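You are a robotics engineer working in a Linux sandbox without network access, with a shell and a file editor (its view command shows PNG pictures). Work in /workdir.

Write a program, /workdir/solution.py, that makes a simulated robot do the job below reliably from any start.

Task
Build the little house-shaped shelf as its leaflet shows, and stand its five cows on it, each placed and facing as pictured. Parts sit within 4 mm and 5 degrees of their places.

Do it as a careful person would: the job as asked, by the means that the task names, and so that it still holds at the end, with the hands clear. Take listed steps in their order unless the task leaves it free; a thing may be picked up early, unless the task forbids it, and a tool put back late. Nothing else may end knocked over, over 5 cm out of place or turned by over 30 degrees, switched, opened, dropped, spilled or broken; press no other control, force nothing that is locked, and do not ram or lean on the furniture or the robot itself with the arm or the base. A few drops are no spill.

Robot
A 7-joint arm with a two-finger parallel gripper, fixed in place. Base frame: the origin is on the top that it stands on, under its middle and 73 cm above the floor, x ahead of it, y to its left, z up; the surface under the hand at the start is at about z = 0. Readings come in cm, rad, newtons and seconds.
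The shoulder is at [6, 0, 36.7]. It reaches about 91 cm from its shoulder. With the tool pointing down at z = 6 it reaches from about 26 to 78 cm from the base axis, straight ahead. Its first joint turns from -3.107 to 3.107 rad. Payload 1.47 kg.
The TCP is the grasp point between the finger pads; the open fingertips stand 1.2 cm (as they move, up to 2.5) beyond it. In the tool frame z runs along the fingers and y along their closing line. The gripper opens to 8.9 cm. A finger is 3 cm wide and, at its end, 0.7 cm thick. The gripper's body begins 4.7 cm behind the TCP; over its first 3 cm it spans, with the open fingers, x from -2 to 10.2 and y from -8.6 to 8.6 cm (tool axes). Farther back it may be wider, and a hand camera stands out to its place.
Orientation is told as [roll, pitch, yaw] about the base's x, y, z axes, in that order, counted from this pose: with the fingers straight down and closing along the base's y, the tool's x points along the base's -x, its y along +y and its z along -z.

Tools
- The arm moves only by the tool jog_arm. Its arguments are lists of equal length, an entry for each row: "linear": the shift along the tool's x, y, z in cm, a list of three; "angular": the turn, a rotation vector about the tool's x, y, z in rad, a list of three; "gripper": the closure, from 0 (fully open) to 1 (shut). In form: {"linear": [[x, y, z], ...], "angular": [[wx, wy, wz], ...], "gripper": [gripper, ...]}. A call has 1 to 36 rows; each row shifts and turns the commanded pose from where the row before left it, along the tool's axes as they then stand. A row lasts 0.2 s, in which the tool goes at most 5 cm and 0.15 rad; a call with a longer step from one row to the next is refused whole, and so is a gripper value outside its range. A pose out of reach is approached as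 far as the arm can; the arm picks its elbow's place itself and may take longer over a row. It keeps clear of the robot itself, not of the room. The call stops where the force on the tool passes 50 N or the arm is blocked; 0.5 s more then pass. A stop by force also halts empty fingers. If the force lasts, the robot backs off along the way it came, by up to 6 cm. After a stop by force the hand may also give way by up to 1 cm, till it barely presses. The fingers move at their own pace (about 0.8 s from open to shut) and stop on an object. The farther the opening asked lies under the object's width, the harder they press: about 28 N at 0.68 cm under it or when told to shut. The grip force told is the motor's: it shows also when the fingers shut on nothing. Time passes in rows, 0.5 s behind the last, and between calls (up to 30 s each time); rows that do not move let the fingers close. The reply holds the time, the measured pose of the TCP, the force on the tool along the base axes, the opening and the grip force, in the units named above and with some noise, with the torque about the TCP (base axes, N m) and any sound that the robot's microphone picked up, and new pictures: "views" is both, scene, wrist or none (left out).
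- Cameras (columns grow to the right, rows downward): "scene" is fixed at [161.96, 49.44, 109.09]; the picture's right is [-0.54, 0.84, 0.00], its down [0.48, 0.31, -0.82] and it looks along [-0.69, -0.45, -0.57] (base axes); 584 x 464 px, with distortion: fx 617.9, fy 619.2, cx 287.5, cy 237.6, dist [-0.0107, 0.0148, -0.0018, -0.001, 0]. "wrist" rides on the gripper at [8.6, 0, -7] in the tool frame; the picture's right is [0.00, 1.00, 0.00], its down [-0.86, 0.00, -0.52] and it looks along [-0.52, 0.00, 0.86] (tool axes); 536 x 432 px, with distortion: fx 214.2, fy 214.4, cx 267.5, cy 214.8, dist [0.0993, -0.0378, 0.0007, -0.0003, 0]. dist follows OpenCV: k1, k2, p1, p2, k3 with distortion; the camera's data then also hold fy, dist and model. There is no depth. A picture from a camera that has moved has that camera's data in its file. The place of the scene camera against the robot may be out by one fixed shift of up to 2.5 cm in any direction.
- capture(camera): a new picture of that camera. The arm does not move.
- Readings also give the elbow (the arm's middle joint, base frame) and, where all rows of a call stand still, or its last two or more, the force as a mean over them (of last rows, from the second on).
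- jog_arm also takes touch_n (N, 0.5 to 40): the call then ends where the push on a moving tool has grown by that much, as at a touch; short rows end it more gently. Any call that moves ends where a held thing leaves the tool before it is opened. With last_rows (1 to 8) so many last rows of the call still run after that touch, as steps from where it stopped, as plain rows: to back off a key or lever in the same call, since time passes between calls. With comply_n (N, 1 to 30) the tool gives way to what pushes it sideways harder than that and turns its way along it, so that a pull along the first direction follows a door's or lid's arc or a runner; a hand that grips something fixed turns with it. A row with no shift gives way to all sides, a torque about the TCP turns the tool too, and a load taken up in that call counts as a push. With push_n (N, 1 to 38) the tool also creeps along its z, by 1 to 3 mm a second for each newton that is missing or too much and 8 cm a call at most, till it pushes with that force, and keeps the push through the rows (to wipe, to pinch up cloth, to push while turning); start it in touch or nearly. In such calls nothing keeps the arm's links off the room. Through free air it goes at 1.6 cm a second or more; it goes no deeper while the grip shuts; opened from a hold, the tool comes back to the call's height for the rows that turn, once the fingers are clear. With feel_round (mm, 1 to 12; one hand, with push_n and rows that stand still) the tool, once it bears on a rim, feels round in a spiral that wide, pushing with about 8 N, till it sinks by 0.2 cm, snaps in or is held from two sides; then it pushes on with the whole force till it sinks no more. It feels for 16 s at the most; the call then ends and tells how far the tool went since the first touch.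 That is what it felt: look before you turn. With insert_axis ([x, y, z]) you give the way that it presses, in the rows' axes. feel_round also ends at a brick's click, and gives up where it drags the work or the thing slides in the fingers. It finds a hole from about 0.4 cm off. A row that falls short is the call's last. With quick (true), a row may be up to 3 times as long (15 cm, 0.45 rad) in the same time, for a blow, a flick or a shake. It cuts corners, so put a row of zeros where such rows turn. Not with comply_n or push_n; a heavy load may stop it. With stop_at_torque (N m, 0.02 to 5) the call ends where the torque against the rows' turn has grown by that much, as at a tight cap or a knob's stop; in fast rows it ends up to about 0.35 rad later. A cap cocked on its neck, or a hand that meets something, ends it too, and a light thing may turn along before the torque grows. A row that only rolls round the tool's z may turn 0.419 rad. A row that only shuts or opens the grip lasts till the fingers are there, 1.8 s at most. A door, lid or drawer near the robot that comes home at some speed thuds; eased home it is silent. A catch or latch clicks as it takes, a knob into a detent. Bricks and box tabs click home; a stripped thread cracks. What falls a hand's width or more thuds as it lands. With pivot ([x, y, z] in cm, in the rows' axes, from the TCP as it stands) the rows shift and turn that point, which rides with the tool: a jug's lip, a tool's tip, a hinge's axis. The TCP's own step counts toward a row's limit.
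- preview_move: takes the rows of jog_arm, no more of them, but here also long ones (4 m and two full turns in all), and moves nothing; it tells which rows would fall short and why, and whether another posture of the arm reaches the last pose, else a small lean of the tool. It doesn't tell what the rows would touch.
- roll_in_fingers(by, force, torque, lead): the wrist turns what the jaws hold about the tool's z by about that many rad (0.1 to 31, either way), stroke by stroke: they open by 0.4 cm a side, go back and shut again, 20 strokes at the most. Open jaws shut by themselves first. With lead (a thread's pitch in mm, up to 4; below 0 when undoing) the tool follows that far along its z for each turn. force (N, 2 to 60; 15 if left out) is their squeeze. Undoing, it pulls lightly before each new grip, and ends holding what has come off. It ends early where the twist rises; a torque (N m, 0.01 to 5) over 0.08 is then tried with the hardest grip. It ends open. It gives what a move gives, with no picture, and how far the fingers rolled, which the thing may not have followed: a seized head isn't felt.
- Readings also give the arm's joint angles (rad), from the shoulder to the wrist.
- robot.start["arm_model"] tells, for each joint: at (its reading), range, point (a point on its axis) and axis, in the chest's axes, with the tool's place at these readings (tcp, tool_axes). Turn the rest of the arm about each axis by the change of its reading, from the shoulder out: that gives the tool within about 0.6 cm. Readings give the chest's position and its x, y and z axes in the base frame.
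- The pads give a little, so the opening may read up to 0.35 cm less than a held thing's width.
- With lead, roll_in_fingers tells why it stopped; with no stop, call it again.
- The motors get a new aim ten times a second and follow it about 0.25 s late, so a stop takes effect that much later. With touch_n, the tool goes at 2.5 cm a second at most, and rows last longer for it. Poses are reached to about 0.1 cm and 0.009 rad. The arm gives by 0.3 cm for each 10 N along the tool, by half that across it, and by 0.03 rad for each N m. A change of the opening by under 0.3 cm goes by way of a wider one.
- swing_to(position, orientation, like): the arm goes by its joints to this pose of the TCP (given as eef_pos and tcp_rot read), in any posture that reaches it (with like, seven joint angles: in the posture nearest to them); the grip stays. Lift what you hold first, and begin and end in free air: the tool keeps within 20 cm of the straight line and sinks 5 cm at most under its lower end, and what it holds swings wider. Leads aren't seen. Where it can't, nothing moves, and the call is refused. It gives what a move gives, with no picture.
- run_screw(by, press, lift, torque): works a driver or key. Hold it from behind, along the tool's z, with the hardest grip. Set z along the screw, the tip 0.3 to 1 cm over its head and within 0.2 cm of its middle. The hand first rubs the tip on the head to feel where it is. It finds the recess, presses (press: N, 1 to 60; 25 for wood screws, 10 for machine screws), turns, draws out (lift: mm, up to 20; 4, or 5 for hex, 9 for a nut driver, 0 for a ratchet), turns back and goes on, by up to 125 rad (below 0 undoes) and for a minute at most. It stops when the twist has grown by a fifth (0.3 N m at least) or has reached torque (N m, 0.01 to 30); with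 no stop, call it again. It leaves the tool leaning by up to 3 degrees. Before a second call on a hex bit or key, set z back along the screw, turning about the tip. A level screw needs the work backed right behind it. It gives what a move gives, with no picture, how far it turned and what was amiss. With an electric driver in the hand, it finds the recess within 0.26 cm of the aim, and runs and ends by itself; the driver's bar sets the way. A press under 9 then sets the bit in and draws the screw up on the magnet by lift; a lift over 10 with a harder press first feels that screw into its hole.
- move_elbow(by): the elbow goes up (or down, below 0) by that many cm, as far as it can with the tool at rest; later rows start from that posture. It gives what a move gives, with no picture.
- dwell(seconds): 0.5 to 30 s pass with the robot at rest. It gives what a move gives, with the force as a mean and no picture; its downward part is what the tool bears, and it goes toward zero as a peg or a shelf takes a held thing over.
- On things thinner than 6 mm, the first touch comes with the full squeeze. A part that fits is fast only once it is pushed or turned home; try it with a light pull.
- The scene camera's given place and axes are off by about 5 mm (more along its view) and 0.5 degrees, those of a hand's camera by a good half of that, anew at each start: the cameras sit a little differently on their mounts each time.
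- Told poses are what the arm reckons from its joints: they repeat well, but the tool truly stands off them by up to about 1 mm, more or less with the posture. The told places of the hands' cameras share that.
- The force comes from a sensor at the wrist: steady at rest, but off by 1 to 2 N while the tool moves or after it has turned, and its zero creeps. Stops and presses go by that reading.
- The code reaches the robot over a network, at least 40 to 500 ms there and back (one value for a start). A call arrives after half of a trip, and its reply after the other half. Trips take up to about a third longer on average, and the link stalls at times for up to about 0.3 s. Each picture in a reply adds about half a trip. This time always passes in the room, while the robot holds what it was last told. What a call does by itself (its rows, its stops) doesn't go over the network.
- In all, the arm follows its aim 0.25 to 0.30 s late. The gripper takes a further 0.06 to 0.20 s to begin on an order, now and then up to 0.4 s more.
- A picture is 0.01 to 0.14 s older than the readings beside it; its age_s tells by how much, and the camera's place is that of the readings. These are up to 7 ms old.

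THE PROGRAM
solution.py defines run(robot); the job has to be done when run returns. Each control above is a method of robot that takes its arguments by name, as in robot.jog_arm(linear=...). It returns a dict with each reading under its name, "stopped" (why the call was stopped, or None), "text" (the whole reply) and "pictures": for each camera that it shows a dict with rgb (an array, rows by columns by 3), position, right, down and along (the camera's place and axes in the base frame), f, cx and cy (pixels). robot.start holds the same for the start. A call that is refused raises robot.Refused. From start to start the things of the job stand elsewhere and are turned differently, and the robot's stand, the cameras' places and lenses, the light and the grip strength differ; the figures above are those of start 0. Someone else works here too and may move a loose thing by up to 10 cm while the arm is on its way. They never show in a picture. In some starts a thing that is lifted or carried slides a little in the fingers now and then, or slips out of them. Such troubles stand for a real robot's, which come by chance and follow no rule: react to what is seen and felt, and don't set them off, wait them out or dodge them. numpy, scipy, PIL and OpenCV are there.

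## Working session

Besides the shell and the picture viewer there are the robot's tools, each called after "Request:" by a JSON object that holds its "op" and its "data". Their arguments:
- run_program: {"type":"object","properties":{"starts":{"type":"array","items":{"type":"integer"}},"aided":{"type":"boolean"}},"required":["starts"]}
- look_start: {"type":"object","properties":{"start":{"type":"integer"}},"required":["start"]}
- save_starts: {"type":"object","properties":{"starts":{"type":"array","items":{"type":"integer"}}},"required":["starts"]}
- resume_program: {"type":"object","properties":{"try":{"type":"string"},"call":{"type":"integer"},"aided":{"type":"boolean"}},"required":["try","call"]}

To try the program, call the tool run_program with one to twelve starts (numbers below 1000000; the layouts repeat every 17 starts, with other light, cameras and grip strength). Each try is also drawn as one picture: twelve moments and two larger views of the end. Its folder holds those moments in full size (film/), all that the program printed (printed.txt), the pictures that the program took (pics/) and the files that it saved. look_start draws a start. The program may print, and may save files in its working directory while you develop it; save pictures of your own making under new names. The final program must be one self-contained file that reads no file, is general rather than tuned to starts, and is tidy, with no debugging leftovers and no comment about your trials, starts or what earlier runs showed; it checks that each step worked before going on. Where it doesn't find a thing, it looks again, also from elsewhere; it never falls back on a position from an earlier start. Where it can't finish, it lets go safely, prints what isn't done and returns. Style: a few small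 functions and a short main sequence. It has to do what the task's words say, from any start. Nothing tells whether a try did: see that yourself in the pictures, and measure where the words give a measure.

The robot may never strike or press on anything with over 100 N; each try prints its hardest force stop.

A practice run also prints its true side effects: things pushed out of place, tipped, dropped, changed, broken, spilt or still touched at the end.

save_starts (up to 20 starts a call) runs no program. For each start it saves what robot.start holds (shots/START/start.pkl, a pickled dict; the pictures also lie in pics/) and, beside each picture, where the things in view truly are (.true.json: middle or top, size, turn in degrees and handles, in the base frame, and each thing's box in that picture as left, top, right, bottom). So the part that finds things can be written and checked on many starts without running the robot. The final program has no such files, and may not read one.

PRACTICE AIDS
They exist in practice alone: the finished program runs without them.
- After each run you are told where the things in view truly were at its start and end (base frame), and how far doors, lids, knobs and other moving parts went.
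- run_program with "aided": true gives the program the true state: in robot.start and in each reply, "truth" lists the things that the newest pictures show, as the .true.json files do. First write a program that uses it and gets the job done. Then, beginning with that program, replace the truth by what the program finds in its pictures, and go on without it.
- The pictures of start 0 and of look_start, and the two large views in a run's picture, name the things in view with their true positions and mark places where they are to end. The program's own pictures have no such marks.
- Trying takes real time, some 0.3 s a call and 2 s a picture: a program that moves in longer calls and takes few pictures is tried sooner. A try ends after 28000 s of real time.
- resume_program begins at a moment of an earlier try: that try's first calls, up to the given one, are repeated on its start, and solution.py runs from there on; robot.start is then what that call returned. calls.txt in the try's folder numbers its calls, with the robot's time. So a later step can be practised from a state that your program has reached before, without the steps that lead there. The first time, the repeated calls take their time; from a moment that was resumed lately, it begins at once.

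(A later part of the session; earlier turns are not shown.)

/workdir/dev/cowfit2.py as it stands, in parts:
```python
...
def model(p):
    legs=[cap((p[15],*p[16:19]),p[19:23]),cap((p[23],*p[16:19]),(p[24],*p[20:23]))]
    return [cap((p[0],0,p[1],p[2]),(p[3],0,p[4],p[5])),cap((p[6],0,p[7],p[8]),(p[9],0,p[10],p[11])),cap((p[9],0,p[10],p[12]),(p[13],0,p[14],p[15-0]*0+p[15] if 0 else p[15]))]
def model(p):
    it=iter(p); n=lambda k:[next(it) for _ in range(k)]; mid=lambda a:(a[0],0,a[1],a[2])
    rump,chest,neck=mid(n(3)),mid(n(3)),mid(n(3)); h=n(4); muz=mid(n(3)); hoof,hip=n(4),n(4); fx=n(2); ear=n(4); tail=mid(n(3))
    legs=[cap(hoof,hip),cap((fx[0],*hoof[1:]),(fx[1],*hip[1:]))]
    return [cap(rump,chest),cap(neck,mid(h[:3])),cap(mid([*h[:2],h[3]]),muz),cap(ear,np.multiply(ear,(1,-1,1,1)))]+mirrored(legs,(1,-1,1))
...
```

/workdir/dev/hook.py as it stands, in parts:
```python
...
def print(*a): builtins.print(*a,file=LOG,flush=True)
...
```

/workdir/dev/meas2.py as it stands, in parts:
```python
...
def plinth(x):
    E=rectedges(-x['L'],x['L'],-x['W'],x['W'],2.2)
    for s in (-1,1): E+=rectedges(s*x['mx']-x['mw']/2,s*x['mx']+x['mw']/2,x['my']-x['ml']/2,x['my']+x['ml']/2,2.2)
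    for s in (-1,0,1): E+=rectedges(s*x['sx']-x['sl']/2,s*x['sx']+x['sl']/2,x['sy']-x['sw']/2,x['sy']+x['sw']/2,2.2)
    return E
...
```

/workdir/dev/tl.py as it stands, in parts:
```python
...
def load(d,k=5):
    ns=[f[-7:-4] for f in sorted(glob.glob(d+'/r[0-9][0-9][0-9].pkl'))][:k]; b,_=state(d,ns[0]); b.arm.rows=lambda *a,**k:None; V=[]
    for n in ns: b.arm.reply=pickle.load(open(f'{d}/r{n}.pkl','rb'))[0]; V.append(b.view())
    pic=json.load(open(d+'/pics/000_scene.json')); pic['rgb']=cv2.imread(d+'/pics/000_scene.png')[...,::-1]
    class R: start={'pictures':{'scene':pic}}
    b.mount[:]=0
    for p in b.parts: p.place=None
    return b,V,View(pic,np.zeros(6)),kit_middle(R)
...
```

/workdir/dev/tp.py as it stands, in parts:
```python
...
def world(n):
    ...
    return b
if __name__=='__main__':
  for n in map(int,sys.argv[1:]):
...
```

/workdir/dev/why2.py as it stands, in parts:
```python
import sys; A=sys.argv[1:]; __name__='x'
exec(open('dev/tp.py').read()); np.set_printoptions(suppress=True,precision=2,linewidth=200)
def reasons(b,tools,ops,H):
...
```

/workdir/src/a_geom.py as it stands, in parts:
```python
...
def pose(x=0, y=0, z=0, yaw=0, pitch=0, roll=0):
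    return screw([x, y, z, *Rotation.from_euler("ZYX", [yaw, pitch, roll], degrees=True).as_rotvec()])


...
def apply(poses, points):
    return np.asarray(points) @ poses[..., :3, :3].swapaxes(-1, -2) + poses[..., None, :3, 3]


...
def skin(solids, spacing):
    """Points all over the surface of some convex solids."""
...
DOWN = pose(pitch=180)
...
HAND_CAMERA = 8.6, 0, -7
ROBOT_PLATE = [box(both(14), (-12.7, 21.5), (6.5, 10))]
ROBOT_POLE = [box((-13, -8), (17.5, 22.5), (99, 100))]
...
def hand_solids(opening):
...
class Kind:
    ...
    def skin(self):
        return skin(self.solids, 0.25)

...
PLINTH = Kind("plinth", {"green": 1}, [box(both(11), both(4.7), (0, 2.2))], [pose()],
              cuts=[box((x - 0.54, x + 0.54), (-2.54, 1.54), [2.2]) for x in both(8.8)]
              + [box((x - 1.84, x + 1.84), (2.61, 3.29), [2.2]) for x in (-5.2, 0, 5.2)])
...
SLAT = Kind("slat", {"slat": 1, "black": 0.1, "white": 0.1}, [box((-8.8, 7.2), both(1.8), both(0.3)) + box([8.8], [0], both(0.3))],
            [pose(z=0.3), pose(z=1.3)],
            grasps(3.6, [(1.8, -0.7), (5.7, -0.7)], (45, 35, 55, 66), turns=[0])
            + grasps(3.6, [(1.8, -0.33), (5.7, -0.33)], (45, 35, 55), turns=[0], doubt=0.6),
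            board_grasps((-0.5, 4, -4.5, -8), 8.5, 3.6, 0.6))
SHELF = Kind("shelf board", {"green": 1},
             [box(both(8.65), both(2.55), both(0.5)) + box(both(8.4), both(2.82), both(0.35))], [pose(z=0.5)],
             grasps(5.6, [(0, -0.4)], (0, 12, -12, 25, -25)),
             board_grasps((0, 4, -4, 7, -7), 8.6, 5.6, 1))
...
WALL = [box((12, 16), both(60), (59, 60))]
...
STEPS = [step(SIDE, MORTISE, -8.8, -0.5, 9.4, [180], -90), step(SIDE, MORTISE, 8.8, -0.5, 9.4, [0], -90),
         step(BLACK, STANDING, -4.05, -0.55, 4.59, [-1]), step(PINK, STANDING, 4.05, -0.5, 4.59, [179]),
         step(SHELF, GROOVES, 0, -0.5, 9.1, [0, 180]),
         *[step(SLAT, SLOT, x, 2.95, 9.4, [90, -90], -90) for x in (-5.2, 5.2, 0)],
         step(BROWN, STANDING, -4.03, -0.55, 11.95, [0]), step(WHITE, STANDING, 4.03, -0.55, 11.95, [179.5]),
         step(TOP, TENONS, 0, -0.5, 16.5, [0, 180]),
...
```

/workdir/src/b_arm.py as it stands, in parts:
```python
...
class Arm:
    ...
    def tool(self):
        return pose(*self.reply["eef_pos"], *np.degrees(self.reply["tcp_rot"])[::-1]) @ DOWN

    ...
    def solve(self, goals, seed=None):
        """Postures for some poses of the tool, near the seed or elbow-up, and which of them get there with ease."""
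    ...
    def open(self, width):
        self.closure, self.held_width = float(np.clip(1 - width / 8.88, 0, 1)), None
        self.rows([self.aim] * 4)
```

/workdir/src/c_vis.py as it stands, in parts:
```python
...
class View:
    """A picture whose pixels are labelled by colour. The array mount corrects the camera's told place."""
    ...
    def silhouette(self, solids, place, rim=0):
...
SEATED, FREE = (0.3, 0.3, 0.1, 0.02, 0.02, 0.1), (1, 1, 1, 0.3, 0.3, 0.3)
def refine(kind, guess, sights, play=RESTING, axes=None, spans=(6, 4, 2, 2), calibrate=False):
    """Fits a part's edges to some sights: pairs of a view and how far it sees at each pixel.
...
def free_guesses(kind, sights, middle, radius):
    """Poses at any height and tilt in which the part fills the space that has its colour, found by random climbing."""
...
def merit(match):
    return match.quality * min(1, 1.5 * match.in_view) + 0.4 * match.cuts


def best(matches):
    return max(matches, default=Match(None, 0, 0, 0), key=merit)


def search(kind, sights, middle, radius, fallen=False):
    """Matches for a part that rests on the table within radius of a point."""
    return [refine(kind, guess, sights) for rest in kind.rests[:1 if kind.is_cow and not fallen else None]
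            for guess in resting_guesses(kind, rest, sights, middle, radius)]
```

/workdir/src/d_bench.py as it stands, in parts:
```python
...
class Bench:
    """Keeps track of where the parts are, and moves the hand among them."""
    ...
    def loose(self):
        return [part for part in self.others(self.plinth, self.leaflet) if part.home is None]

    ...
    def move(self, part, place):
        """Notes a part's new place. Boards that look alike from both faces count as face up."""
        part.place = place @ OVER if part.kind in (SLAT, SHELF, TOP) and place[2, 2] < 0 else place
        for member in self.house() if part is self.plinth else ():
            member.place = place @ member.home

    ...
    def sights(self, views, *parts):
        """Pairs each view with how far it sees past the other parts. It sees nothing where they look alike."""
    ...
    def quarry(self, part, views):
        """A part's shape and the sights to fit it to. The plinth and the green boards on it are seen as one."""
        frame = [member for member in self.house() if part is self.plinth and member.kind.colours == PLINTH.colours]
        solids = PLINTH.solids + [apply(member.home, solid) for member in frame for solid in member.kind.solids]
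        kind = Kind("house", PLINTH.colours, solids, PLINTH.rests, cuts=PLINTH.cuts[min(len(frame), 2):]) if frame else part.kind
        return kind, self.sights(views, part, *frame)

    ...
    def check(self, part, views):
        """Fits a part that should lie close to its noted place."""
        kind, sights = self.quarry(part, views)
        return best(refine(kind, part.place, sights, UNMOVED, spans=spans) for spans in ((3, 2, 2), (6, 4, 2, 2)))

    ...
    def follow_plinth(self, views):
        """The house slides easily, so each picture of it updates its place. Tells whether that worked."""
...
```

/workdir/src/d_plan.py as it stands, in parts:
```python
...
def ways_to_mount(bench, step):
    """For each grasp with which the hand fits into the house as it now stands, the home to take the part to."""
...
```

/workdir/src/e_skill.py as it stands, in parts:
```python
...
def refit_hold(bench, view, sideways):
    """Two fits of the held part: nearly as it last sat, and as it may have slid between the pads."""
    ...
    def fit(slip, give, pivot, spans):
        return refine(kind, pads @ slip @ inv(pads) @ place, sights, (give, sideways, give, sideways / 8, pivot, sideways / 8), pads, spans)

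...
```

View /workdir/v/a.png

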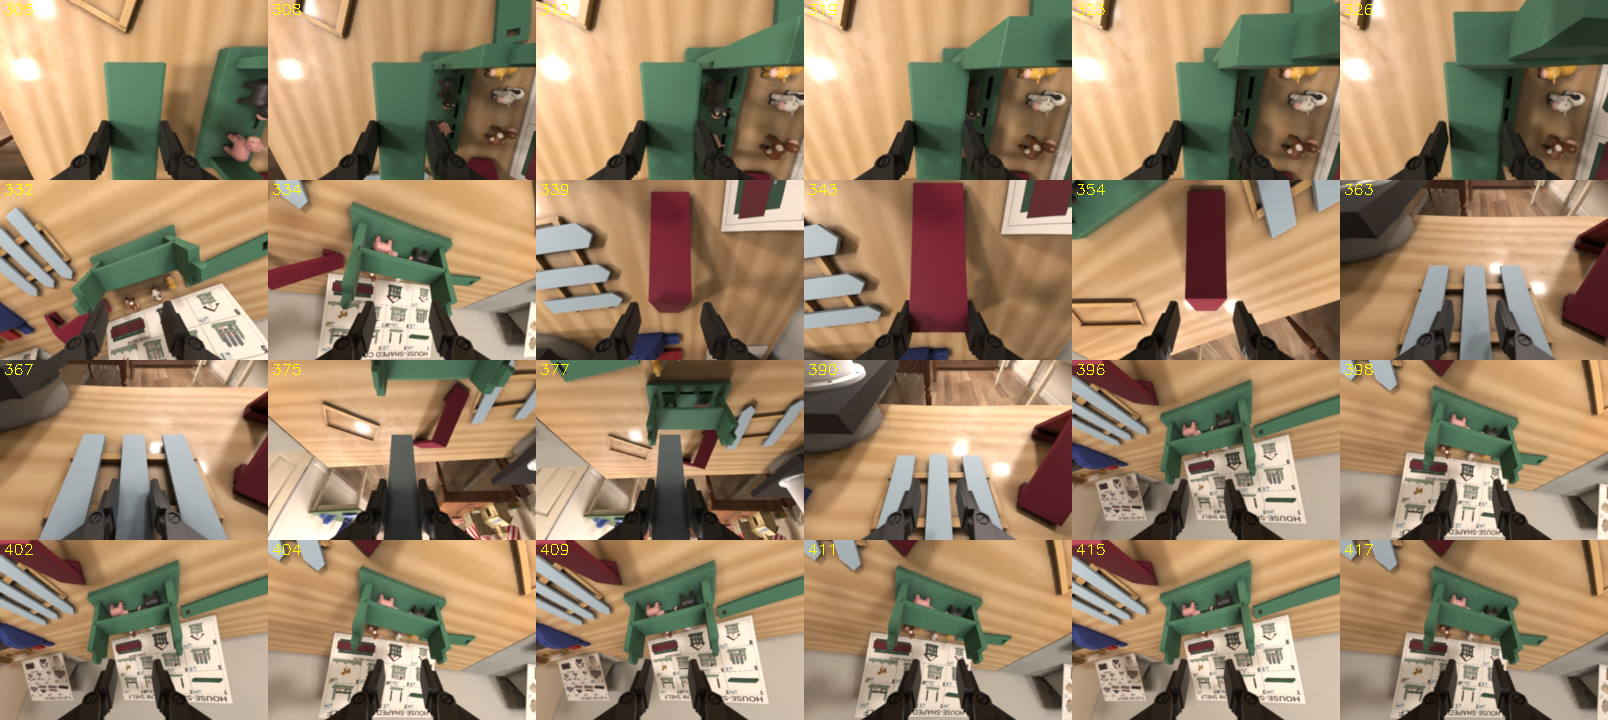

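```bash
cd /workdir; ls shots | tr '\n' ' '; cat > dev/t185.py <<'E'
exec(open('dev/tp.py').read().split("if __name__")[0])
np.set_printoptions(suppress=True,linewidth=200,precision=2)
b=world(15)
print(b.plinth.place[:3,3], b.leaflet.place[:3,3], b.arm.model['range'], b.arm.model['point'][:2])
for s in STEPS[:5]:
    p=[p for p in b.loose() if p.kind is s.kind][0]; p.home=s.homes[0]
for P in (b.plinth.place,pose(54,-32.4,0,175)):
  d=P[:3,3]-b.plinth.place[:3,3]; print('shift',d)
  for p in b.parts: p.place=pose(*d)@p.place
  b.fixtures=np.vstack([skin(ROBOT_PLATE + ROBOT_POLE, 0.4),apply(b.leaflet.place,skin(WALL,.5))])
  b.move(b.plinth,P)
  for s in STEPS[5:8]:
    w=ways_to_mount(b,s)
    for g,h in w.items():
        T=[b.plinth.place@sh@h@g.tool for sh in (pose(0,1,15),pose(*s.fit.lead_in),pose())]
        q,ok=b.arm.solve(T); print(SLAT.firm.index(g),T[1][:3,3],T[1][:3,2],apply(T[1],[HAND_CAMERA]),q[0],q[1],ok)
    print()
E
python dev/t185.py
```

```text
0 1 10 100012 11 12 13 14 15 16 17 18 2 29 3 32 4 49 5 555555 6 7 8 9 [ 54.  -32.4   0. ] [ 54.  -62.4   0. ] [[-3.05  3.05]
 [-2.02  2.06]
 [-3.05  3.05]
 [-0.05  3.16]
 [-3.05  3.05]
 [-1.66  3.11]
 [-3.05  3.05]] [[ 5.99  0.01 36.7 ]
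 [ 5.99  0.01 36.7 ]]
shift [0. 0. 0.]
7 [ 58.69 -38.48  19.68] [ 0.04  0.41 -0.91] [[ 57.75 -49.14  22.57]] [-0.85  1.03  0.31  0.55  0.09  1.79  1.01] [-0.77  1.1   0.05  0.72  0.29  1.58  0.88] [False  True  True]
3 [ 58.69 -38.48  15.78] [ 0.04  0.41 -0.91] [[ 57.75 -49.14  18.67]] [-0.81  1.08  0.19  0.55  0.18  1.75  0.97] [-0.77  1.13  0.05  0.78  0.29  1.5   0.86] [False  True  True]

13 [ 48.27 -38.2   19.19] [ 0.05  0.57 -0.82] [[ 47.31 -49.22  19.99]] [-0.94  0.79  0.05  0.98  0.38  1.82  0.77] [-0.93  0.87  0.05  1.18  0.37  1.56  0.67] [ True  True  True]
11 [ 48.26 -38.35  18.71] [ 0.06  0.7  -0.71] [[ 47.3  -49.34  17.58]] [-0.99  1.03  0.07  0.64  0.49  2.06  0.82] [-0.98  1.06  0.06  0.9   0.45  1.79  0.68] [ True  True  True]
10 [ 48.27 -38.2   15.29] [ 0.05  0.57 -0.82] [[ 47.31 -49.22  16.09]] [-0.94  0.8   0.05  1.07  0.38  1.73  0.73] [-0.93  0.92  0.05  1.2   0.37  1.49  0.64] [ True  True  True]
8 [ 48.26 -38.35  14.81] [ 0.06  0.7  -0.71] [[ 47.3  -49.34  13.68]] [-0.99  1.01  0.06  0.78  0.47  1.95  0.76] [-0.98  1.12  0.06  0.91  0.44  1.73  0.65] [ True  True  True]
7 [ 48.33 -37.57  19.68] [ 0.04  0.41 -0.91] [[ 47.39 -48.24  22.57]] [-0.88  0.59  0.03  1.25  0.28  1.6   0.78] [-0.87  0.69  0.03  1.44  0.29  1.32  0.7 ] [ True  True  True]
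6 [ 48.31 -37.83  19.19] [ 0.05  0.57 -0.82] [[ 47.34 -48.85  19.99]] [-0.94  0.77  0.05  1.    0.39  1.81  0.77] [-0.93  0.85  0.05  1.2   0.37  1.55  0.67] [ True  True  True]
4 [ 48.29 -37.98  18.71] [ 0.06  0.7  -0.71] [[ 47.33 -48.97  17.58]] [-0.99  0.99  0.07  0.7   0.49  2.03  0.81] [-0.98  1.04  0.06  0.94  0.45  1.77  0.68] [ True  True  True]
3 [ 48.33 -37.57  15.78] [ 0.04  0.41 -0.91] [[ 47.39 -48.24  18.67]] [-0.87  0.61  0.03  1.33  0.28  1.5   0.75] [-0.87  0.74  0.04  1.46  0.29  1.25  0.68] [ True  True  True]
2 [ 48.31 -37.83  15.29] [ 0.05  0.57 -0.82] [[ 47.34 -48.85  16.09]] [-0.93  0.78  0.05  1.1   0.38  1.72  0.73] [-0.93  0.91  0.05  1.22  0.37  1.48  0.64] [ True  True  True]
0 [ 48.29 -37.98  14.81] [ 0.06  0.7  -0.71] [[ 47.33 -48.97  13.68]] [-0.98  0.98  0.06  0.82  0.47  1.93  0.76] [-0.97  1.1   0.06  0.95  0.44  1.71  0.65] [ True  True  True]

13 [ 53.86 -34.02  19.19] [-0.05 -0.57 -0.82] [[ 54.82 -23.    19.99]] [-0.37  0.27 -0.08  1.87 -0.72  0.91 -1.5 ] [-0.36  0.47 -0.12  1.93 -0.86  0.69 -1.28] [ True  True  True]
12 [ 53.88 -33.81  18.22] [-0.07 -0.82 -0.57] [[ 54.81 -23.18  15.19]] [-0.24  0.31 -0.11  1.95 -1.16  0.99 -1.09] [-0.21  0.55 -0.16  1.94 -1.28  0.88 -0.83] [ True  True  True]
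11 [ 53.87 -33.87  18.71] [-0.06 -0.7  -0.71] [[ 54.83 -22.88  17.58]] [-0.31  0.28 -0.1   1.91 -0.96  0.93 -1.29] [-0.29  0.5  -0.15  1.94 -1.1   0.76 -1.03] [ True  True  True]
10 [ 53.45 -38.65  15.29] [ 0.05  0.57 -0.82] [[ 52.49 -49.67  16.09]] [-0.88  1.08  0.06  0.58  0.4   1.9   0.86] [-0.88  1.12  0.06  0.85  0.38  1.61  0.75] [ True  True  True]
7 [ 53.8  -34.64  19.68] [-0.04 -0.41 -0.91] [[ 54.74 -23.98  22.57]] [-0.46  0.29 -0.05  1.78 -0.46  0.94 -1.75] [-0.46  0.46 -0.08  1.89 -0.55  0.69 -1.6 ] [ True  True  True]
6 [ 53.83 -34.39  19.19] [-0.05 -0.57 -0.82] [[ 54.79 -23.37  19.99]] [-0.38  0.28 -0.08  1.86 -0.72  0.9  -1.51] [-0.37  0.47 -0.12  1.93 -0.86  0.69 -1.29] [ True  True  True]
5 [ 53.84 -34.17  18.22] [-0.07 -0.82 -0.57] [[ 54.77 -23.55  15.19]] [-0.25  0.32 -0.12  1.94 -1.17  0.99 -1.09] [-0.22  0.55 -0.16  1.94 -1.29  0.87 -0.84] [ True  True  True]
4 [ 53.84 -34.24  18.71] [-0.06 -0.7  -0.71] [[ 54.8  -23.25  17.58]] [-0.31  0.28 -0.1   1.91 -0.96  0.92 -1.29] [-0.29  0.5  -0.15  1.94 -1.1   0.76 -1.04] [ True  True  True]
3 [ 53.8  -34.64  15.78] [-0.04 -0.41 -0.91] [[ 54.74 -23.98  18.67]] [-0.46  0.33 -0.06  1.83 -0.48  0.86 -1.7 ] [-0.45  0.54 -0.1   1.89 -0.59  0.61 -1.54] [ True  True  True]
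2 [ 53.49 -38.28  15.29] [ 0.05  0.57 -0.82] [[ 52.52 -49.3   16.09]] [-0.88  1.04  0.06  0.65  0.4   1.87  0.85] [-0.88  1.1   0.06  0.88  0.38  1.6   0.74] [ True  True  True]

shift [0. 0. 0.]
7 [ 58.69 -38.48  19.68] [ 0.04  0.41 -0.91] [[ 57.75 -49.14  22.57]] [-0.85  1.03  0.31  0.55  0.09  1.79  1.01] [-0.77  1.1   0.05  0.72  0.29  1.58  0.88] [False  True  True]
3 [ 58.69 -38.48  15.78] [ 0.04  0.41 -0.91] [[ 57.75 -49.14  18.67]] [-0.81  1.08  0.19  0.55  0.18  1.75  0.97] [-0.77  1.13  0.05  0.78  0.29  1.5   0.86] [False  True  True]

13 [ 48.27 -38.2   19.19] [ 0.05  0.57 -0.82] [[ 47.31 -49.22  19.99]] [-0.94  0.79  0.05  0.98  0.38  1.82  0.77] [-0.93  0.87  0.05  1.18  0.37  1.56  0.67] [ True  True  True]
11 [ 48.26 -38.35  18.71] [ 0.06  0.7  -0.71] [[ 47.3  -49.34  17.58]] [-0.99  1.03  0.07  0.64  0.49  2.06  0.82] [-0.98  1.06  0.06  0.9   0.45  1.79  0.68] [ True  True  True]
10 [ 48.27 -38.2   15.29] [ 0.05  0.57 -0.82] [[ 47.31 -49.22  16.09]] [-0.94  0.8   0.05  1.07  0.38  1.73  0.73] [-0.93  0.92  0.05  1.2   0.37  1.49  0.64] [ True  True  True]
8 [ 48.26 -38.35  14.81] [ 0.06  0.7  -0.71] [[ 47.3  -49.34  13.68]] [-0.99  1.01  0.06  0.78  0.47  1.95  0.76] [-0.98  1.12  0.06  0.91  0.44  1.73  0.65] [ True  True  True]
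7 [ 48.33 -37.57  19.68] [ 0.04  0.41 -0.91] [[ 47.39 -48.24  22.57]] [-0.88  0.59  0.03  1.25  0.28  1.6   0.78] [-0.87  0.69  0.03  1.44  0.29  1.32  0.7 ] [ True  True  True]
6 [ 48.31 -37.83  19.19] [ 0.05  0.57 -0.82] [[ 47.34 -48.85  19.99]] [-0.94  0.77  0.05  1.    0.39  1.81  0.77] [-0.93  0.85  0.05  1.2   0.37  1.55  0.67] [ True  True  True]
4 [ 48.29 -37.98  18.71] [ 0.06  0.7  -0.71] [[ 47.33 -48.97  17.58]] [-0.99  0.99  0.07  0.7   0.49  2.03  0.81] [-0.98  1.04  0.06  0.94  0.45  1.77  0.68] [ True  True  True]
3 [ 48.33 -37.57  15.78] [ 0.04  0.41 -0.91] [[ 47.39 -48.24  18.67]] [-0.87  0.61  0.03  1.33  0.28  1.5   0.75] [-0.87  0.74  0.04  1.46  0.29  1.25  0.68] [ True  True  True]
2 [ 48.31 -37.83  15.29] [ 0.05  0.57 -0.82] [[ 47.34 -48.85  16.09]] [-0.93  0.78  0.05  1.1   0.38  1.72  0.73] [-0.93  0.91  0.05  1.22  0.37  1.48  0.64] [ True  True  True]
0 [ 48.29 -37.98  14.81] [ 0.06  0.7  -0.71] [[ 47.33 -48.97  13.68]] [-0.98  0.98  0.06  0.82  0.47  1.93  0.76] [-0.97  1.1   0.06  0.95  0.44  1.71  0.65] [ True  True  True]

13 [ 53.86 -34.02  19.19] [-0.05 -0.57 -0.82] [[ 54.82 -23.    19.99]] [-0.37  0.27 -0.08  1.87 -0.72  0.91 -1.5 ] [-0.36  0.47 -0.12  1.93 -0.86  0.69 -1.28] [ True  True  True]
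12 [ 53.88 -33.81  18.22] [-0.07 -0.82 -0.57] [[ 54.81 -23.18  15.19]] [-0.24  0.31 -0.11  1.95 -1.16  0.99 -1.09] [-0.21  0.55 -0.16  1.94 -1.28  0.88 -0.83] [ True  True  True]
11 [ 53.87 -33.87  18.71] [-0.06 -0.7  -0.71] [[ 54.83 -22.88  17.58]] [-0.31  0.28 -0.1   1.91 -0.96  0.93 -1.29] [-0.29  0.5  -0.15  1.94 -1.1   0.76 -1.03] [ True  True  True]
10 [ 53.45 -38.65  15.29] [ 0.05  0.57 -0.82] [[ 52.49 -49.67  16.09]] [-0.88  1.08  0.06  0.58  0.4   1.9   0.86] [-0.88  1.12  0.06  0.85  0.38  1.61  0.75] [ True  True  True]
7 [ 53.8  -34.64  19.68] [-0.04 -0.41 -0.91] [[ 54.74 -23.98  22.57]] [-0.46  0.29 -0.05  1.78 -0.46  0.94 -1.75] [-0.46  0.46 -0.08  1.89 -0.55  0.69 -1.6 ] [ True  True  True]
6 [ 53.83 -34.39  19.19] [-0.05 -0.57 -0.82] [[ 54.79 -23.37  19.99]] [-0.38  0.28 -0.08  1.86 -0.72  0.9  -1.51] [-0.37  0.47 -0.12  1.93 -0.86  0.69 -1.29] [ True  True  True]
5 [ 53.84 -34.17  18.22] [-0.07 -0.82 -0.57] [[ 54.77 -23.55  15.19]] [-0.25  0.32 -0.12  1.94 -1.17  0.99 -1.09] [-0.22  0.55 -0.16  1.94 -1.29  0.87 -0.84] [ True  True  True]
4 [ 53.84 -34.24  18.71] [-0.06 -0.7  -0.71] [[ 54.8  -23.25  17.58]] [-0.31  0.28 -0.1   1.91 -0.96  0.92 -1.29] [-0.29  0.5  -0.15  1.94 -1.1   0.76 -1.04] [ True  True  True]
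3 [ 53.8  -34.64  15.78] [-0.04 -0.41 -0.91] [[ 54.74 -23.98  18.67]] [-0.46  0.33 -0.06  1.83 -0.48  0.86 -1.7 ] [-0.45  0.54 -0.1   1.89 -0.59  0.61 -1.54] [ True  True  True]
2 [ 53.49 -38.28  15.29] [ 0.05  0.57 -0.82] [[ 52.52 -49.3   16.09]] [-0.88  1.04  0.06  0.65  0.4   1.87  0.85] [-0.88  1.1   0.06  0.88  0.38  1.6   0.74] [ True  True  True]
```

Request:
{"op": "save_starts", "data": {"starts": [185,191]}}

```text
shots/185: start.pkl, pics/000_scene.true.json, pics/000_wrist.true.json
shots/191: start.pkl, pics/000_scene.true.json, pics/000_wrist.true.json
```

```bash
cd /workdir && cat > dev/t191.py <<'E'
import sys,pickle,glob,json
exec(''.join(open(f).read() for f in sorted(glob.glob('src/[a-e]_*.py'))))
np.set_printoptions(suppress=True,linewidth=200,precision=2)
class R: start=pickle.load(open('shots/191/start.pkl','rb'))
b=Bench(R); v0=View(R.start['pictures']['wrist'],b.mount); C=inv(v0.told)@b.arm.tool
def fm(v,n=2): return '('+' '.join('%.*f'%(n,x) for x in v)+')'
def show(A): return fm(A[:3,3])+fm(Rotation.from_matrix(A[:3,:3]).as_euler('ZYX',degrees=True),1)
def V(n,w):
    f=f'runs/035_start191/pics/{n:03d}_wrist'; p=json.load(open(f+'.json')); p['rgb']=cv2.imread(f+'.png')[...,::-1]
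    v=View(p,b.mount); v.told[:3,:3]=Rotation.from_matrix(v.told[:3,:3]).as_matrix(); v.tool=T=v.told@C
    b.arm.reply=dict(b.arm.reply,width=w,eef_pos=T[:3,3],tcp_rot=Rotation.from_matrix((T@inv(DOWN))[:3,:3]).as_euler('xyz'))
    v.robot=v.silhouette(hand_solids(w)[:8],T,4)|v.silhouette(ROBOT_PLATE,pose(),6); v.robot[355:]=True; return v
vs=[V(n,8.9) for n in (6,9,11,14,21,25,30,32)]
m=refine(PLINTH,pose(49,-25.3,0,-178),b.sights(vs,b.plinth),calibrate=True); m=refine(PLINTH,m.place,b.sights(vs,b.plinth),calibrate=True)
b.plinth.place=m.place
for s in STEPS[:4]:
    p=[p for p in b.parts if p.kind is s.kind and p.home is None][0]; p.home=s.homes[0]
b.move(b.plinth,m.place); P0=m.place
sh=b.parts[6]; v=V(273,5.5); sh.place=v.tool@inv(SHELF.firm[0].tool); sh.place[2,3]=.5; sh.place=b.check(sh,[v]).place; b.held=sh; b.in_hand=inv(v.tool)@sh.place
if __name__=='__main__':
  print(show(m.place),m[1:],b.mount)
  for n in (278,281,285,288,290,294,296,299,305,307,313,315,318,320,327,329,335,337,342,346,348,351):
    v=V(n,5.5); st,sl=refit_hold(b,v,.08 if n in(278,294,351) else .015)
    if n!=346 and sl.quality<=st.quality+.15: b.in_hand=inv(v.tool)@st.place
    ok=b.follow_plinth([v]); k,S=b.quarry(b.plinth,[v]); q=refine(k,b.plinth.place,S,[.001]*6,spans=(2,))
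    o=best(refine(k,b.plinth.place@pose(x,y),S) for x in(-.5,0,.5) for y in np.arange(-4,1.6,.5))
    print(n,'hold %.2f/%.2f'%(st.quality,sl.quality),ok,'q%.2f v%.2f'%q[1:3],show(inv(P0)@b.plinth.place)[:-9],'best q%.2f'%o.quality,show(inv(P0)@o.place)[:-9],'shelf',show(inv(b.plinth.place)@v.tool@b.in_hand),'z%.2f'%v.tool[2,3])
E
python dev/t191.py
```

```text
(48.92 -25.29 0.07)(-177.9 -0.0 0.0) (np.float64(0.8884196512093918), np.float64(1.0), np.float64(0.7437094155844156)) [ 0.07  0.31  0.61 -0.    0.   -0.  ]
278 hold 0.07/0.55 True q0.99 v0.17 (-0.01 0.09 -0.00)(-0.0 - best q0.98 (-0.01 0.09 0.00)(-0.0 - shelf (-1.23 -18.19 8.90)(-3.1 11.3 -0.1) z11.26
281 hold 0.09/0.13 True q0.92 v0.31 (-0.06 0.08 0.00)(-0.0 - best q0.93 (-0.07 0.08 -0.00)(-0.0  shelf (-1.22 -8.45 12.96)(-3.4 11.4 0.1) z15.33
285 hold 0.11/0.16 False q0.31 v0.22 (-0.06 0.08 0.00)(-0.0 - best q0.43 (-0.02 0.04 0.00)(-0.0 - shelf (-1.20 -7.10 8.93)(-3.4 11.4 0.1) z11.30
288 hold 0.18/0.26 True q0.00 v0.15 (-0.06 0.08 0.00)(-0.0 - best q0.58 (0.36 0.52 -0.00)(-0.2  shelf (-1.18 -5.34 9.01)(-3.4 11.3 0.1) z11.37
290 hold 0.11/0.11 True q0.86 v0.21 (-0.03 0.54 0.00)(-0.1 - best q0.89 (-0.03 0.53 0.01)(-0.1 - shelf (-1.20 -9.62 8.98)(-3.3 11.4 0.1) z11.35
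294 hold 0.08/0.58 True q0.97 v0.93 (-0.06 0.52 0.00)(0.0 - best q0.98 (-0.05 0.51 0.01)(0.0 - shelf (-1.17 -18.60 24.93)(-3.5 11.3 -0.2) z27.31
296 hold 0.12/0.15 True q0.93 v0.21 (-0.04 0.54 0.00)(-0.1 - best q0.93 (-0.04 0.54 0.00)(-0.1 - shelf (-1.24 -8.59 8.90)(-3.0 11.4 -0.3) z11.27
299 hold 0.12/0.17 False q0.45 v0.22 (-0.04 0.54 0.00)(-0.1 - best q0.48 (0.00 0.54 0.01)(-0.1 - shelf (-1.17 -7.10 8.92)(-3.6 11.4 -0.3) z11.29
305 hold 0.16/0.25 True q0.00 v0.15 (-0.04 0.54 0.00)(-0.1 - best q0.49 (0.37 0.92 0.00)(-0.3 - shelf (-1.21 -5.42 9.03)(-3.6 11.4 -0.3) z11.40
307 hold 0.12/0.11 True q0.79 v0.22 (-0.02 0.95 0.01)(-0.3 - best q0.85 (-0.02 0.95 0.01)(-0.3 - shelf (-1.22 -9.48 9.03)(-3.4 11.4 -0.3) z11.41
313 hold 0.17/0.23 True q0.00 v0.14 (-0.02 0.95 0.01)(-0.3 - best q0.66 (0.36 1.39 0.01)(-0.4 - shelf (-1.23 -5.37 8.86)(-3.4 11.4 -0.3) z11.24
315 hold 0.10/0.13 True q0.87 v0.23 (-0.02 1.41 0.01)(-0.3 - best q0.87 (-0.03 1.41 0.00)(-0.3 - shelf (-1.24 -9.71 8.82)(-3.3 11.4 -0.3) z11.19
318 hold 0.18/0.27 False q0.00 v0.15 (-0.02 1.41 0.01)(-0.3 - best q0.48 (0.36 1.83 0.00)(-0.4 - shelf (-1.18 -5.36 9.14)(-3.3 11.4 -0.3) z11.51
320 hold 0.10/0.16 True q0.96 v0.22 (-0.02 1.83 0.00)(-0.3 - best q0.96 (-0.02 1.83 0.00)(-0.3 - shelf (-1.16 -9.60 9.08)(-3.3 11.4 -0.3) z11.46
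327 hold 0.16/0.23 True q0.00 v0.14 (-0.02 1.83 0.00)(-0.3 - best q0.06 (-0.02 2.24 0.00)(-0.2 - shelf (-1.31 -5.38 8.99)(-3.4 11.4 -0.3) z11.37
329 hold 0.10/0.12 True q0.93 v0.22 (-0.03 2.28 0.00)(-0.3 - best q0.93 (-0.03 2.28 0.00)(-0.3 - shelf (-1.32 -9.57 9.01)(-3.4 11.5 -0.3) z11.38
335 hold 0.18/0.22 False q0.00 v0.16 (-0.03 2.28 0.00)(-0.3 - best q0.08 (0.01 2.77 0.00)(-0.3 - shelf (-1.08 -5.33 8.90)(-3.4 11.4 -0.3) z11.27
337 hold 0.09/0.13 True q0.85 v0.23 (-0.01 2.80 0.01)(-0.3 - best q0.87 (-0.01 2.80 0.01)(-0.3 - shelf (-1.15 -9.69 8.90)(-3.4 11.5 -0.3) z11.28
342 hold 0.19/0.25 True q0.84 v0.15 (0.03 2.79 0.01)(-0.2 - best q0.90 (0.03 2.79 0.01)(-0.2 - shelf (-1.33 -5.20 9.21)(-3.4 11.5 -0.2) z11.59
346 hold 0.20/0.29 False q0.06 v0.15 (0.03 2.79 0.01)(-0.2 - best q0.06 (0.02 2.77 0.01)(-0.2 - shelf (-1.35 -4.65 9.29)(-3.2 11.4 -0.1) z11.67
348 hold 0.16/0.28 False q0.00 v0.21 (0.03 2.79 0.01)(-0.2 - best q0.91 (-0.05 -1.34 0.02)(-0.4 - shelf (-1.34 -9.02 9.15)(-3.3 11.5 0.1) z11.53
351 hold 0.08/0.44 False q0.04 v0.94 (0.03 2.79 0.01)(-0.2 - best q0.24 (-0.72 -1.55 0.02)(-0.4 - shelf (-1.25 -18.21 24.95)(-3.4 11.5 -0.1) z27.34
```

```bash
cd /workdir && sed -i 's/sh.place=v.tool@inv(SHELF.firm\[0\].tool)/sh.place=max((v.tool@inv(g.tool) for g in SHELF.firm),key=lambda P:P[2,2]); print("pick",show(sh.place)); sh.place=pose(*sh.place[:3,3],np.degrees(np.arctan2(sh.place[1,0],sh.place[0,0])))/' dev/t191.py && sed -i "s/'z%.2f'%v.tool\[2,3\])/'z%.2f'%v.tool[2,3],'slid',show(inv(b.plinth.place)@sl.place))/; s/,'best q%.2f'%o.quality,show(inv(P0)@o.place)\[:-9\]//; s/^    o=best.*//" dev/t191.py && python dev/t191.py
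```

```text
pick (45.82 -10.12 0.78)(-156.3 -0.3 5.4)
(48.92 -25.29 0.07)(-177.9 -0.0 0.0) (np.float64(0.8884196512093918), np.float64(1.0), np.float64(0.7437094155844156)) [ 0.07  0.31  0.61 -0.    0.   -0.  ]
278 hold 0.85/0.99 True q0.99 v0.17 (-0.01 0.09 -0.00)(-0.0 - shelf (-0.00 -18.08 8.92)(0.3 -0.1 -5.3) z11.26 slid (0.01 -18.10 9.03)(0.3 -0.0 -5.4)
281 hold 0.89/0.98 True q0.92 v0.35 (-0.06 0.08 0.00)(-0.0 - shelf (0.01 -8.36 12.99)(-0.1 -0.0 -5.2) z15.33 slid (0.02 -8.36 13.10)(-0.1 0.3 -5.2)
285 hold 0.84/0.91 True q0.99 v0.24 (-0.03 0.05 0.00)(-0.0  shelf (-0.01 -6.99 8.96)(-0.1 -0.1 -5.2) z11.30 slid (-0.00 -6.99 9.06)(-0.1 0.2 -5.2)
288 hold 0.90/0.96 False q0.06 v0.20 (-0.03 0.05 0.00)(-0.0  shelf (0.00 -5.25 9.03)(-0.1 -0.1 -5.2) z11.37 slid (0.01 -5.24 9.12)(-0.1 0.2 -5.2)
290 hold 0.91/0.98 True q0.99 v0.23 (-0.03 0.53 0.00)(-0.1 - shelf (0.02 -9.55 9.01)(0.1 -0.0 -5.2) z11.35 slid (0.02 -9.54 9.08)(0.0 -0.1 -5.2)
294 hold 0.95/0.99 True q0.97 v0.93 (-0.06 0.52 0.00)(0.0 - shelf (0.06 -18.52 24.95)(-0.1 -0.0 -5.3) z27.31 slid (0.07 -18.53 25.05)(-0.1 0.1 -5.5)
296 hold 0.98/0.98 True q0.97 v0.25 (-0.04 0.54 0.00)(-0.1 - shelf (-0.02 -8.50 8.93)(0.4 0.1 -5.4) z11.27 slid (-0.01 -8.50 9.04)(0.3 0.3 -5.4)
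299 hold 0.93/0.97 True q0.99 v0.24 (-0.00 0.54 0.00)(-0.1 - shelf (0.01 -7.04 8.95)(-0.1 0.0 -5.4) z11.29 slid (0.02 -7.03 9.03)(-0.1 0.3 -5.4)
305 hold 0.96/0.96 False q0.06 v0.20 (-0.00 0.54 0.00)(-0.1 - shelf (-0.02 -5.37 9.07)(-0.1 0.0 -5.4) z11.40 slid (-0.01 -5.36 9.13)(-0.1 0.3 -5.4)
307 hold 0.92/0.98 True q0.98 v0.24 (-0.02 0.95 0.01)(-0.3 - shelf (-0.00 -9.43 9.07)(0.1 0.1 -5.4) z11.41 slid (0.00 -9.42 9.12)(0.1 -0.0 -5.4)
313 hold 0.97/0.93 False q0.03 v0.20 (-0.02 0.95 0.01)(-0.3 - shelf (-0.01 -5.32 8.90)(0.1 0.0 -5.4) z11.24 slid (-0.00 -5.32 8.92)(0.0 0.2 -5.4)
315 hold 0.95/0.98 True q0.99 v0.24 (-0.02 1.41 0.00)(-0.3 - shelf (-0.02 -9.66 8.85)(0.2 0.1 -5.4) z11.19 slid (-0.02 -9.66 8.88)(0.2 -0.2 -5.4)
318 hold 0.97/0.97 False q0.05 v0.21 (-0.02 1.41 0.00)(-0.3 - shelf (0.04 -5.31 9.18)(0.1 0.1 -5.4) z11.51 slid (0.04 -5.31 9.19)(0.1 0.1 -5.4)
320 hold 0.92/0.98 True q0.99 v0.24 (-0.02 1.84 0.00)(-0.3 - shelf (0.06 -9.56 9.13)(0.1 0.1 -5.4) z11.46 slid (0.06 -9.55 9.16)(0.1 -0.2 -5.4)
327 hold 0.96/0.97 False q0.04 v0.20 (-0.02 1.84 0.00)(-0.3 - shelf (-0.09 -5.34 9.04)(0.1 0.0 -5.4) z11.37 slid (-0.09 -5.34 9.04)(0.1 0.1 -5.4)
329 hold 0.95/0.98 True q0.99 v0.23 (-0.03 2.28 0.00)(-0.3 - shelf (-0.10 -9.53 9.05)(0.1 0.1 -5.4) z11.38 slid (-0.11 -9.52 9.08)(0.1 -0.1 -5.4)
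335 hold 0.96/0.96 False q0.01 v0.21 (-0.03 2.28 0.00)(-0.3 - shelf (0.13 -5.29 8.94)(0.1 0.1 -5.4) z11.27 slid (0.13 -5.29 8.95)(0.1 0.0 -5.4)
337 hold 0.95/0.98 True q0.98 v0.24 (-0.01 2.80 0.01)(-0.3 - shelf (0.07 -9.65 8.94)(0.1 0.1 -5.4) z11.28 slid (0.07 -9.64 8.97)(0.1 -0.1 -5.4)
342 hold 0.96/0.96 True q0.95 v0.21 (0.02 2.78 0.01)(-0.3 - shelf (-0.11 -5.16 9.25)(0.1 0.1 -5.4) z11.59 slid (-0.11 -5.16 9.26)(0.1 -0.1 -5.4)
346 hold 0.96/0.96 False q0.20 v0.20 (0.02 2.78 0.01)(-0.3 - shelf (-0.13 -4.60 9.34)(0.2 0.1 -5.2) z11.67 slid (-0.13 -4.60 9.35)(0.2 -0.2 -5.2)
348 hold 0.64/0.68 False q0.00 v0.24 (0.02 2.78 0.01)(-0.3 - shelf (-0.12 -8.98 9.19)(0.1 0.1 -5.0) z11.53 slid (-0.12 -8.97 9.23)(0.1 -0.2 -5.0)
351 hold 0.83/0.83 False q0.04 v0.94 (0.02 2.78 0.01)(-0.3 - shelf (-0.03 -18.15 24.99)(0.1 0.1 -5.0) z27.34 slid (-0.02 -18.13 25.09)(0.1 -0.1 -5.1)
```

```bash
cd /workdir && cat > dev/t191b.py <<'E'
__name__='x'; exec(open('dev/t191.py').read())
v=V(273,5.5); G=max((v.tool@inv(g.tool) for g in SHELF.firm),key=lambda P:P[2,2]); flat=sh.place; print('flat',show(flat))
b.held=None
vs=[V(n,6.8) for n in (260,263,266,253,255)]
sh.place=pose(42.1,-5.7,.5,31); 
for mid in (flat[:3,3],):
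    sh.place=flat@pose(0.3,0.3,0,2)
    kind,S=b.quarry(sh,vs)
    print('check',b.check(sh,vs)[1:3]); m=best(search(kind,S,mid,10,True)); print('search',show(m.place),m[1:3],merit(m))
    for g in (*free_guesses(kind,S,mid,10),m.place):
        o=refine(kind,g,S,FREE); o.quality>.5 and print(' free',show(o.place),'%.2f %.2f'%o[1:3])
for n,w in ((269,6.8),(273,5.5)):
    v=V(n,w)
    for P in (flat,G):
        sh.place=P; m=b.check(sh,[v]); print(n,show(m.place),'%.2f %.2f'%m[1:3])
b.held=sh; b.in_hand=inv(v.tool)@m.place
for n in (278,281,285,288,290,294,296,299,305,307,313,315,318,320,327,329,335,337,342,346):
    v=V(n,5.5); st,sl=refit_hold(b,v,.08 if n in(278,294,351) else .015)
    if n in(278,294) and sl.quality>st.quality+.08: st=sl
    if n!=346 and sl.quality<=st.quality+.15: b.in_hand=inv(v.tool)@st.place
    ok=b.follow_plinth([v])
    print(n,'hold %.2f/%.2f'%(st.quality,sl.quality),ok,'shelf',show(inv(b.plinth.place)@v.tool@b.in_hand),'z%.2f'%v.tool[2,3],'slid',show(inv(b.plinth.place)@sl.place))
E
python dev/t191b.py; rm -f v/a.png; python - <<'E'
import cv2,numpy as np
ims=[]
for d,n in (('191',285),('191',288),('191',318),('191',342),('191',346),('191',348),('185',312),('185',319),('185',323)):
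    im=cv2.imread(f'/workdir/runs/035_start{d}/pics/{n:03d}_wrist.png')[50:170,260:420]; im=cv2.resize(im,None,fx=3,fy=3,interpolation=cv2.INTER_CUBIC); im=cv2.convertScaleAbs(im,alpha=1.8); cv2.putText(im,f'{d} {n}',(3,14),0,.5,(0,0,255),1); ims.append(im)
cv2.imwrite('/workdir/v/a.png',np.vstack([np.hstack(ims[i:i+3]) for i in (0,3,6)]))
E
```

```text
pick (45.82 -10.12 0.78)(-156.3 -0.3 5.4)
flat (45.94 -10.15 0.52)(-156.2 0.0 0.0)
check (np.float64(0.8425245923975386), np.float64(1.0))
search (45.86 -10.15 0.57)(23.6 0.0 -0.0) (np.float64(0.7837841372296803), np.float64(1.0)) 0.7837841372296803
 free (45.84 -10.09 0.67)(-156.3 -0.2 -174.5) 0.94 1.00
 free (45.83 -10.09 0.67)(23.7 0.2 -5.4) 0.94 1.00
 free (45.84 -10.09 0.67)(-156.3 -0.2 5.5) 0.94 1.00
 free (45.84 -10.09 0.67)(23.7 0.2 174.6) 0.94 1.00
 free (45.83 -10.09 0.67)(23.7 0.2 -5.4) 0.94 1.00
269 (45.88 -10.18 0.56)(-156.4 0.0 0.0) 0.99 0.87
269 (45.85 -10.14 0.73)(-156.5 -0.3 5.4) 0.99 0.86
273 (45.95 -10.19 0.55)(-156.3 0.0 0.0) 0.86 0.56
273 (45.89 -10.10 0.76)(-156.4 -0.3 5.4) 0.95 0.53
278 hold 0.99/0.99 True shelf (0.01 -18.15 9.04)(0.3 -0.2 -0.1) z11.26 slid (0.01 -18.15 9.04)(0.3 -0.2 -0.1)
281 hold 0.93/0.93 True shelf (0.02 -8.41 13.10)(-0.1 -0.1 0.0) z15.33 slid (0.01 -8.41 13.09)(-0.1 0.1 0.0)
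285 hold 0.93/0.92 True shelf (-0.00 -7.03 9.07)(-0.1 -0.2 0.0) z11.30 slid (-0.01 -7.04 9.05)(-0.1 0.1 0.0)
288 hold 0.90/0.96 False shelf (0.01 -5.28 9.14)(-0.1 -0.2 0.0) z11.37 slid (0.01 -5.28 9.14)(-0.1 0.2 0.0)
290 hold 0.98/0.98 True shelf (0.03 -9.57 9.11)(0.0 -0.1 0.1) z11.35 slid (0.02 -9.57 9.10)(0.0 0.0 0.1)
294 hold 0.99/0.99 True shelf (0.07 -18.57 25.06)(-0.1 -0.2 -0.3) z27.31 slid (0.07 -18.57 25.04)(-0.1 0.0 -0.3)
296 hold 0.98/0.98 True shelf (-0.01 -8.54 9.03)(0.4 -0.0 -0.4) z11.27 slid (-0.01 -8.54 9.02)(0.3 0.2 -0.4)
299 hold 0.97/0.97 True shelf (0.02 -7.07 9.05)(-0.1 -0.1 -0.4) z11.29 slid (0.01 -7.07 9.04)(-0.1 0.3 -0.4)
305 hold 0.91/0.97 False shelf (-0.01 -5.39 9.16)(-0.1 -0.1 -0.4) z11.40 slid (-0.02 -5.39 9.16)(-0.1 0.3 -0.4)
307 hold 0.98/0.98 True shelf (0.01 -9.44 9.17)(0.1 -0.0 -0.4) z11.41 slid (0.00 -9.44 9.15)(0.0 0.1 -0.4)
313 hold 0.85/0.90 False shelf (0.00 -5.33 8.99)(0.0 -0.1 -0.4) z11.24 slid (-0.00 -5.33 8.99)(0.0 0.3 -0.4)
315 hold 0.98/0.98 True shelf (-0.01 -9.67 8.95)(0.1 -0.0 -0.4) z11.19 slid (-0.02 -9.67 8.94)(0.1 0.1 -0.4)
318 hold 0.92/0.97 False shelf (0.05 -5.32 9.27)(0.1 -0.0 -0.4) z11.51 slid (0.04 -5.32 9.26)(0.1 0.2 -0.4)
320 hold 0.98/0.98 True shelf (0.07 -9.56 9.22)(0.1 -0.0 -0.4) z11.46 slid (0.07 -9.56 9.21)(0.1 0.2 -0.4)
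327 hold 0.92/0.89 False shelf (-0.08 -5.35 9.13)(0.1 -0.1 -0.4) z11.37 slid (-0.09 -5.34 9.12)(0.1 0.2 -0.4)
329 hold 0.98/0.98 True shelf (-0.10 -9.53 9.14)(0.1 -0.0 -0.4) z11.38 slid (-0.09 -9.53 9.13)(0.1 0.3 -0.4)
335 hold 0.91/0.97 False shelf (0.14 -5.29 9.04)(0.1 -0.0 -0.4) z11.27 slid (0.13 -5.29 9.03)(0.1 0.1 -0.4)
337 hold 0.94/0.94 True shelf (0.08 -9.65 9.03)(0.1 0.0 -0.4) z11.28 slid (0.08 -9.65 9.02)(0.1 0.3 -0.4)
342 hold 0.96/0.96 True shelf (-0.10 -5.16 9.34)(0.1 0.0 -0.4) z11.59 slid (-0.11 -5.16 9.34)(0.1 -0.1 -0.4)
346 hold 0.96/0.96 False shelf (-0.13 -4.60 9.43)(0.2 -0.0 -0.2) z11.67 slid (-0.14 -4.60 9.43)(0.2 -0.1 -0.2)
```

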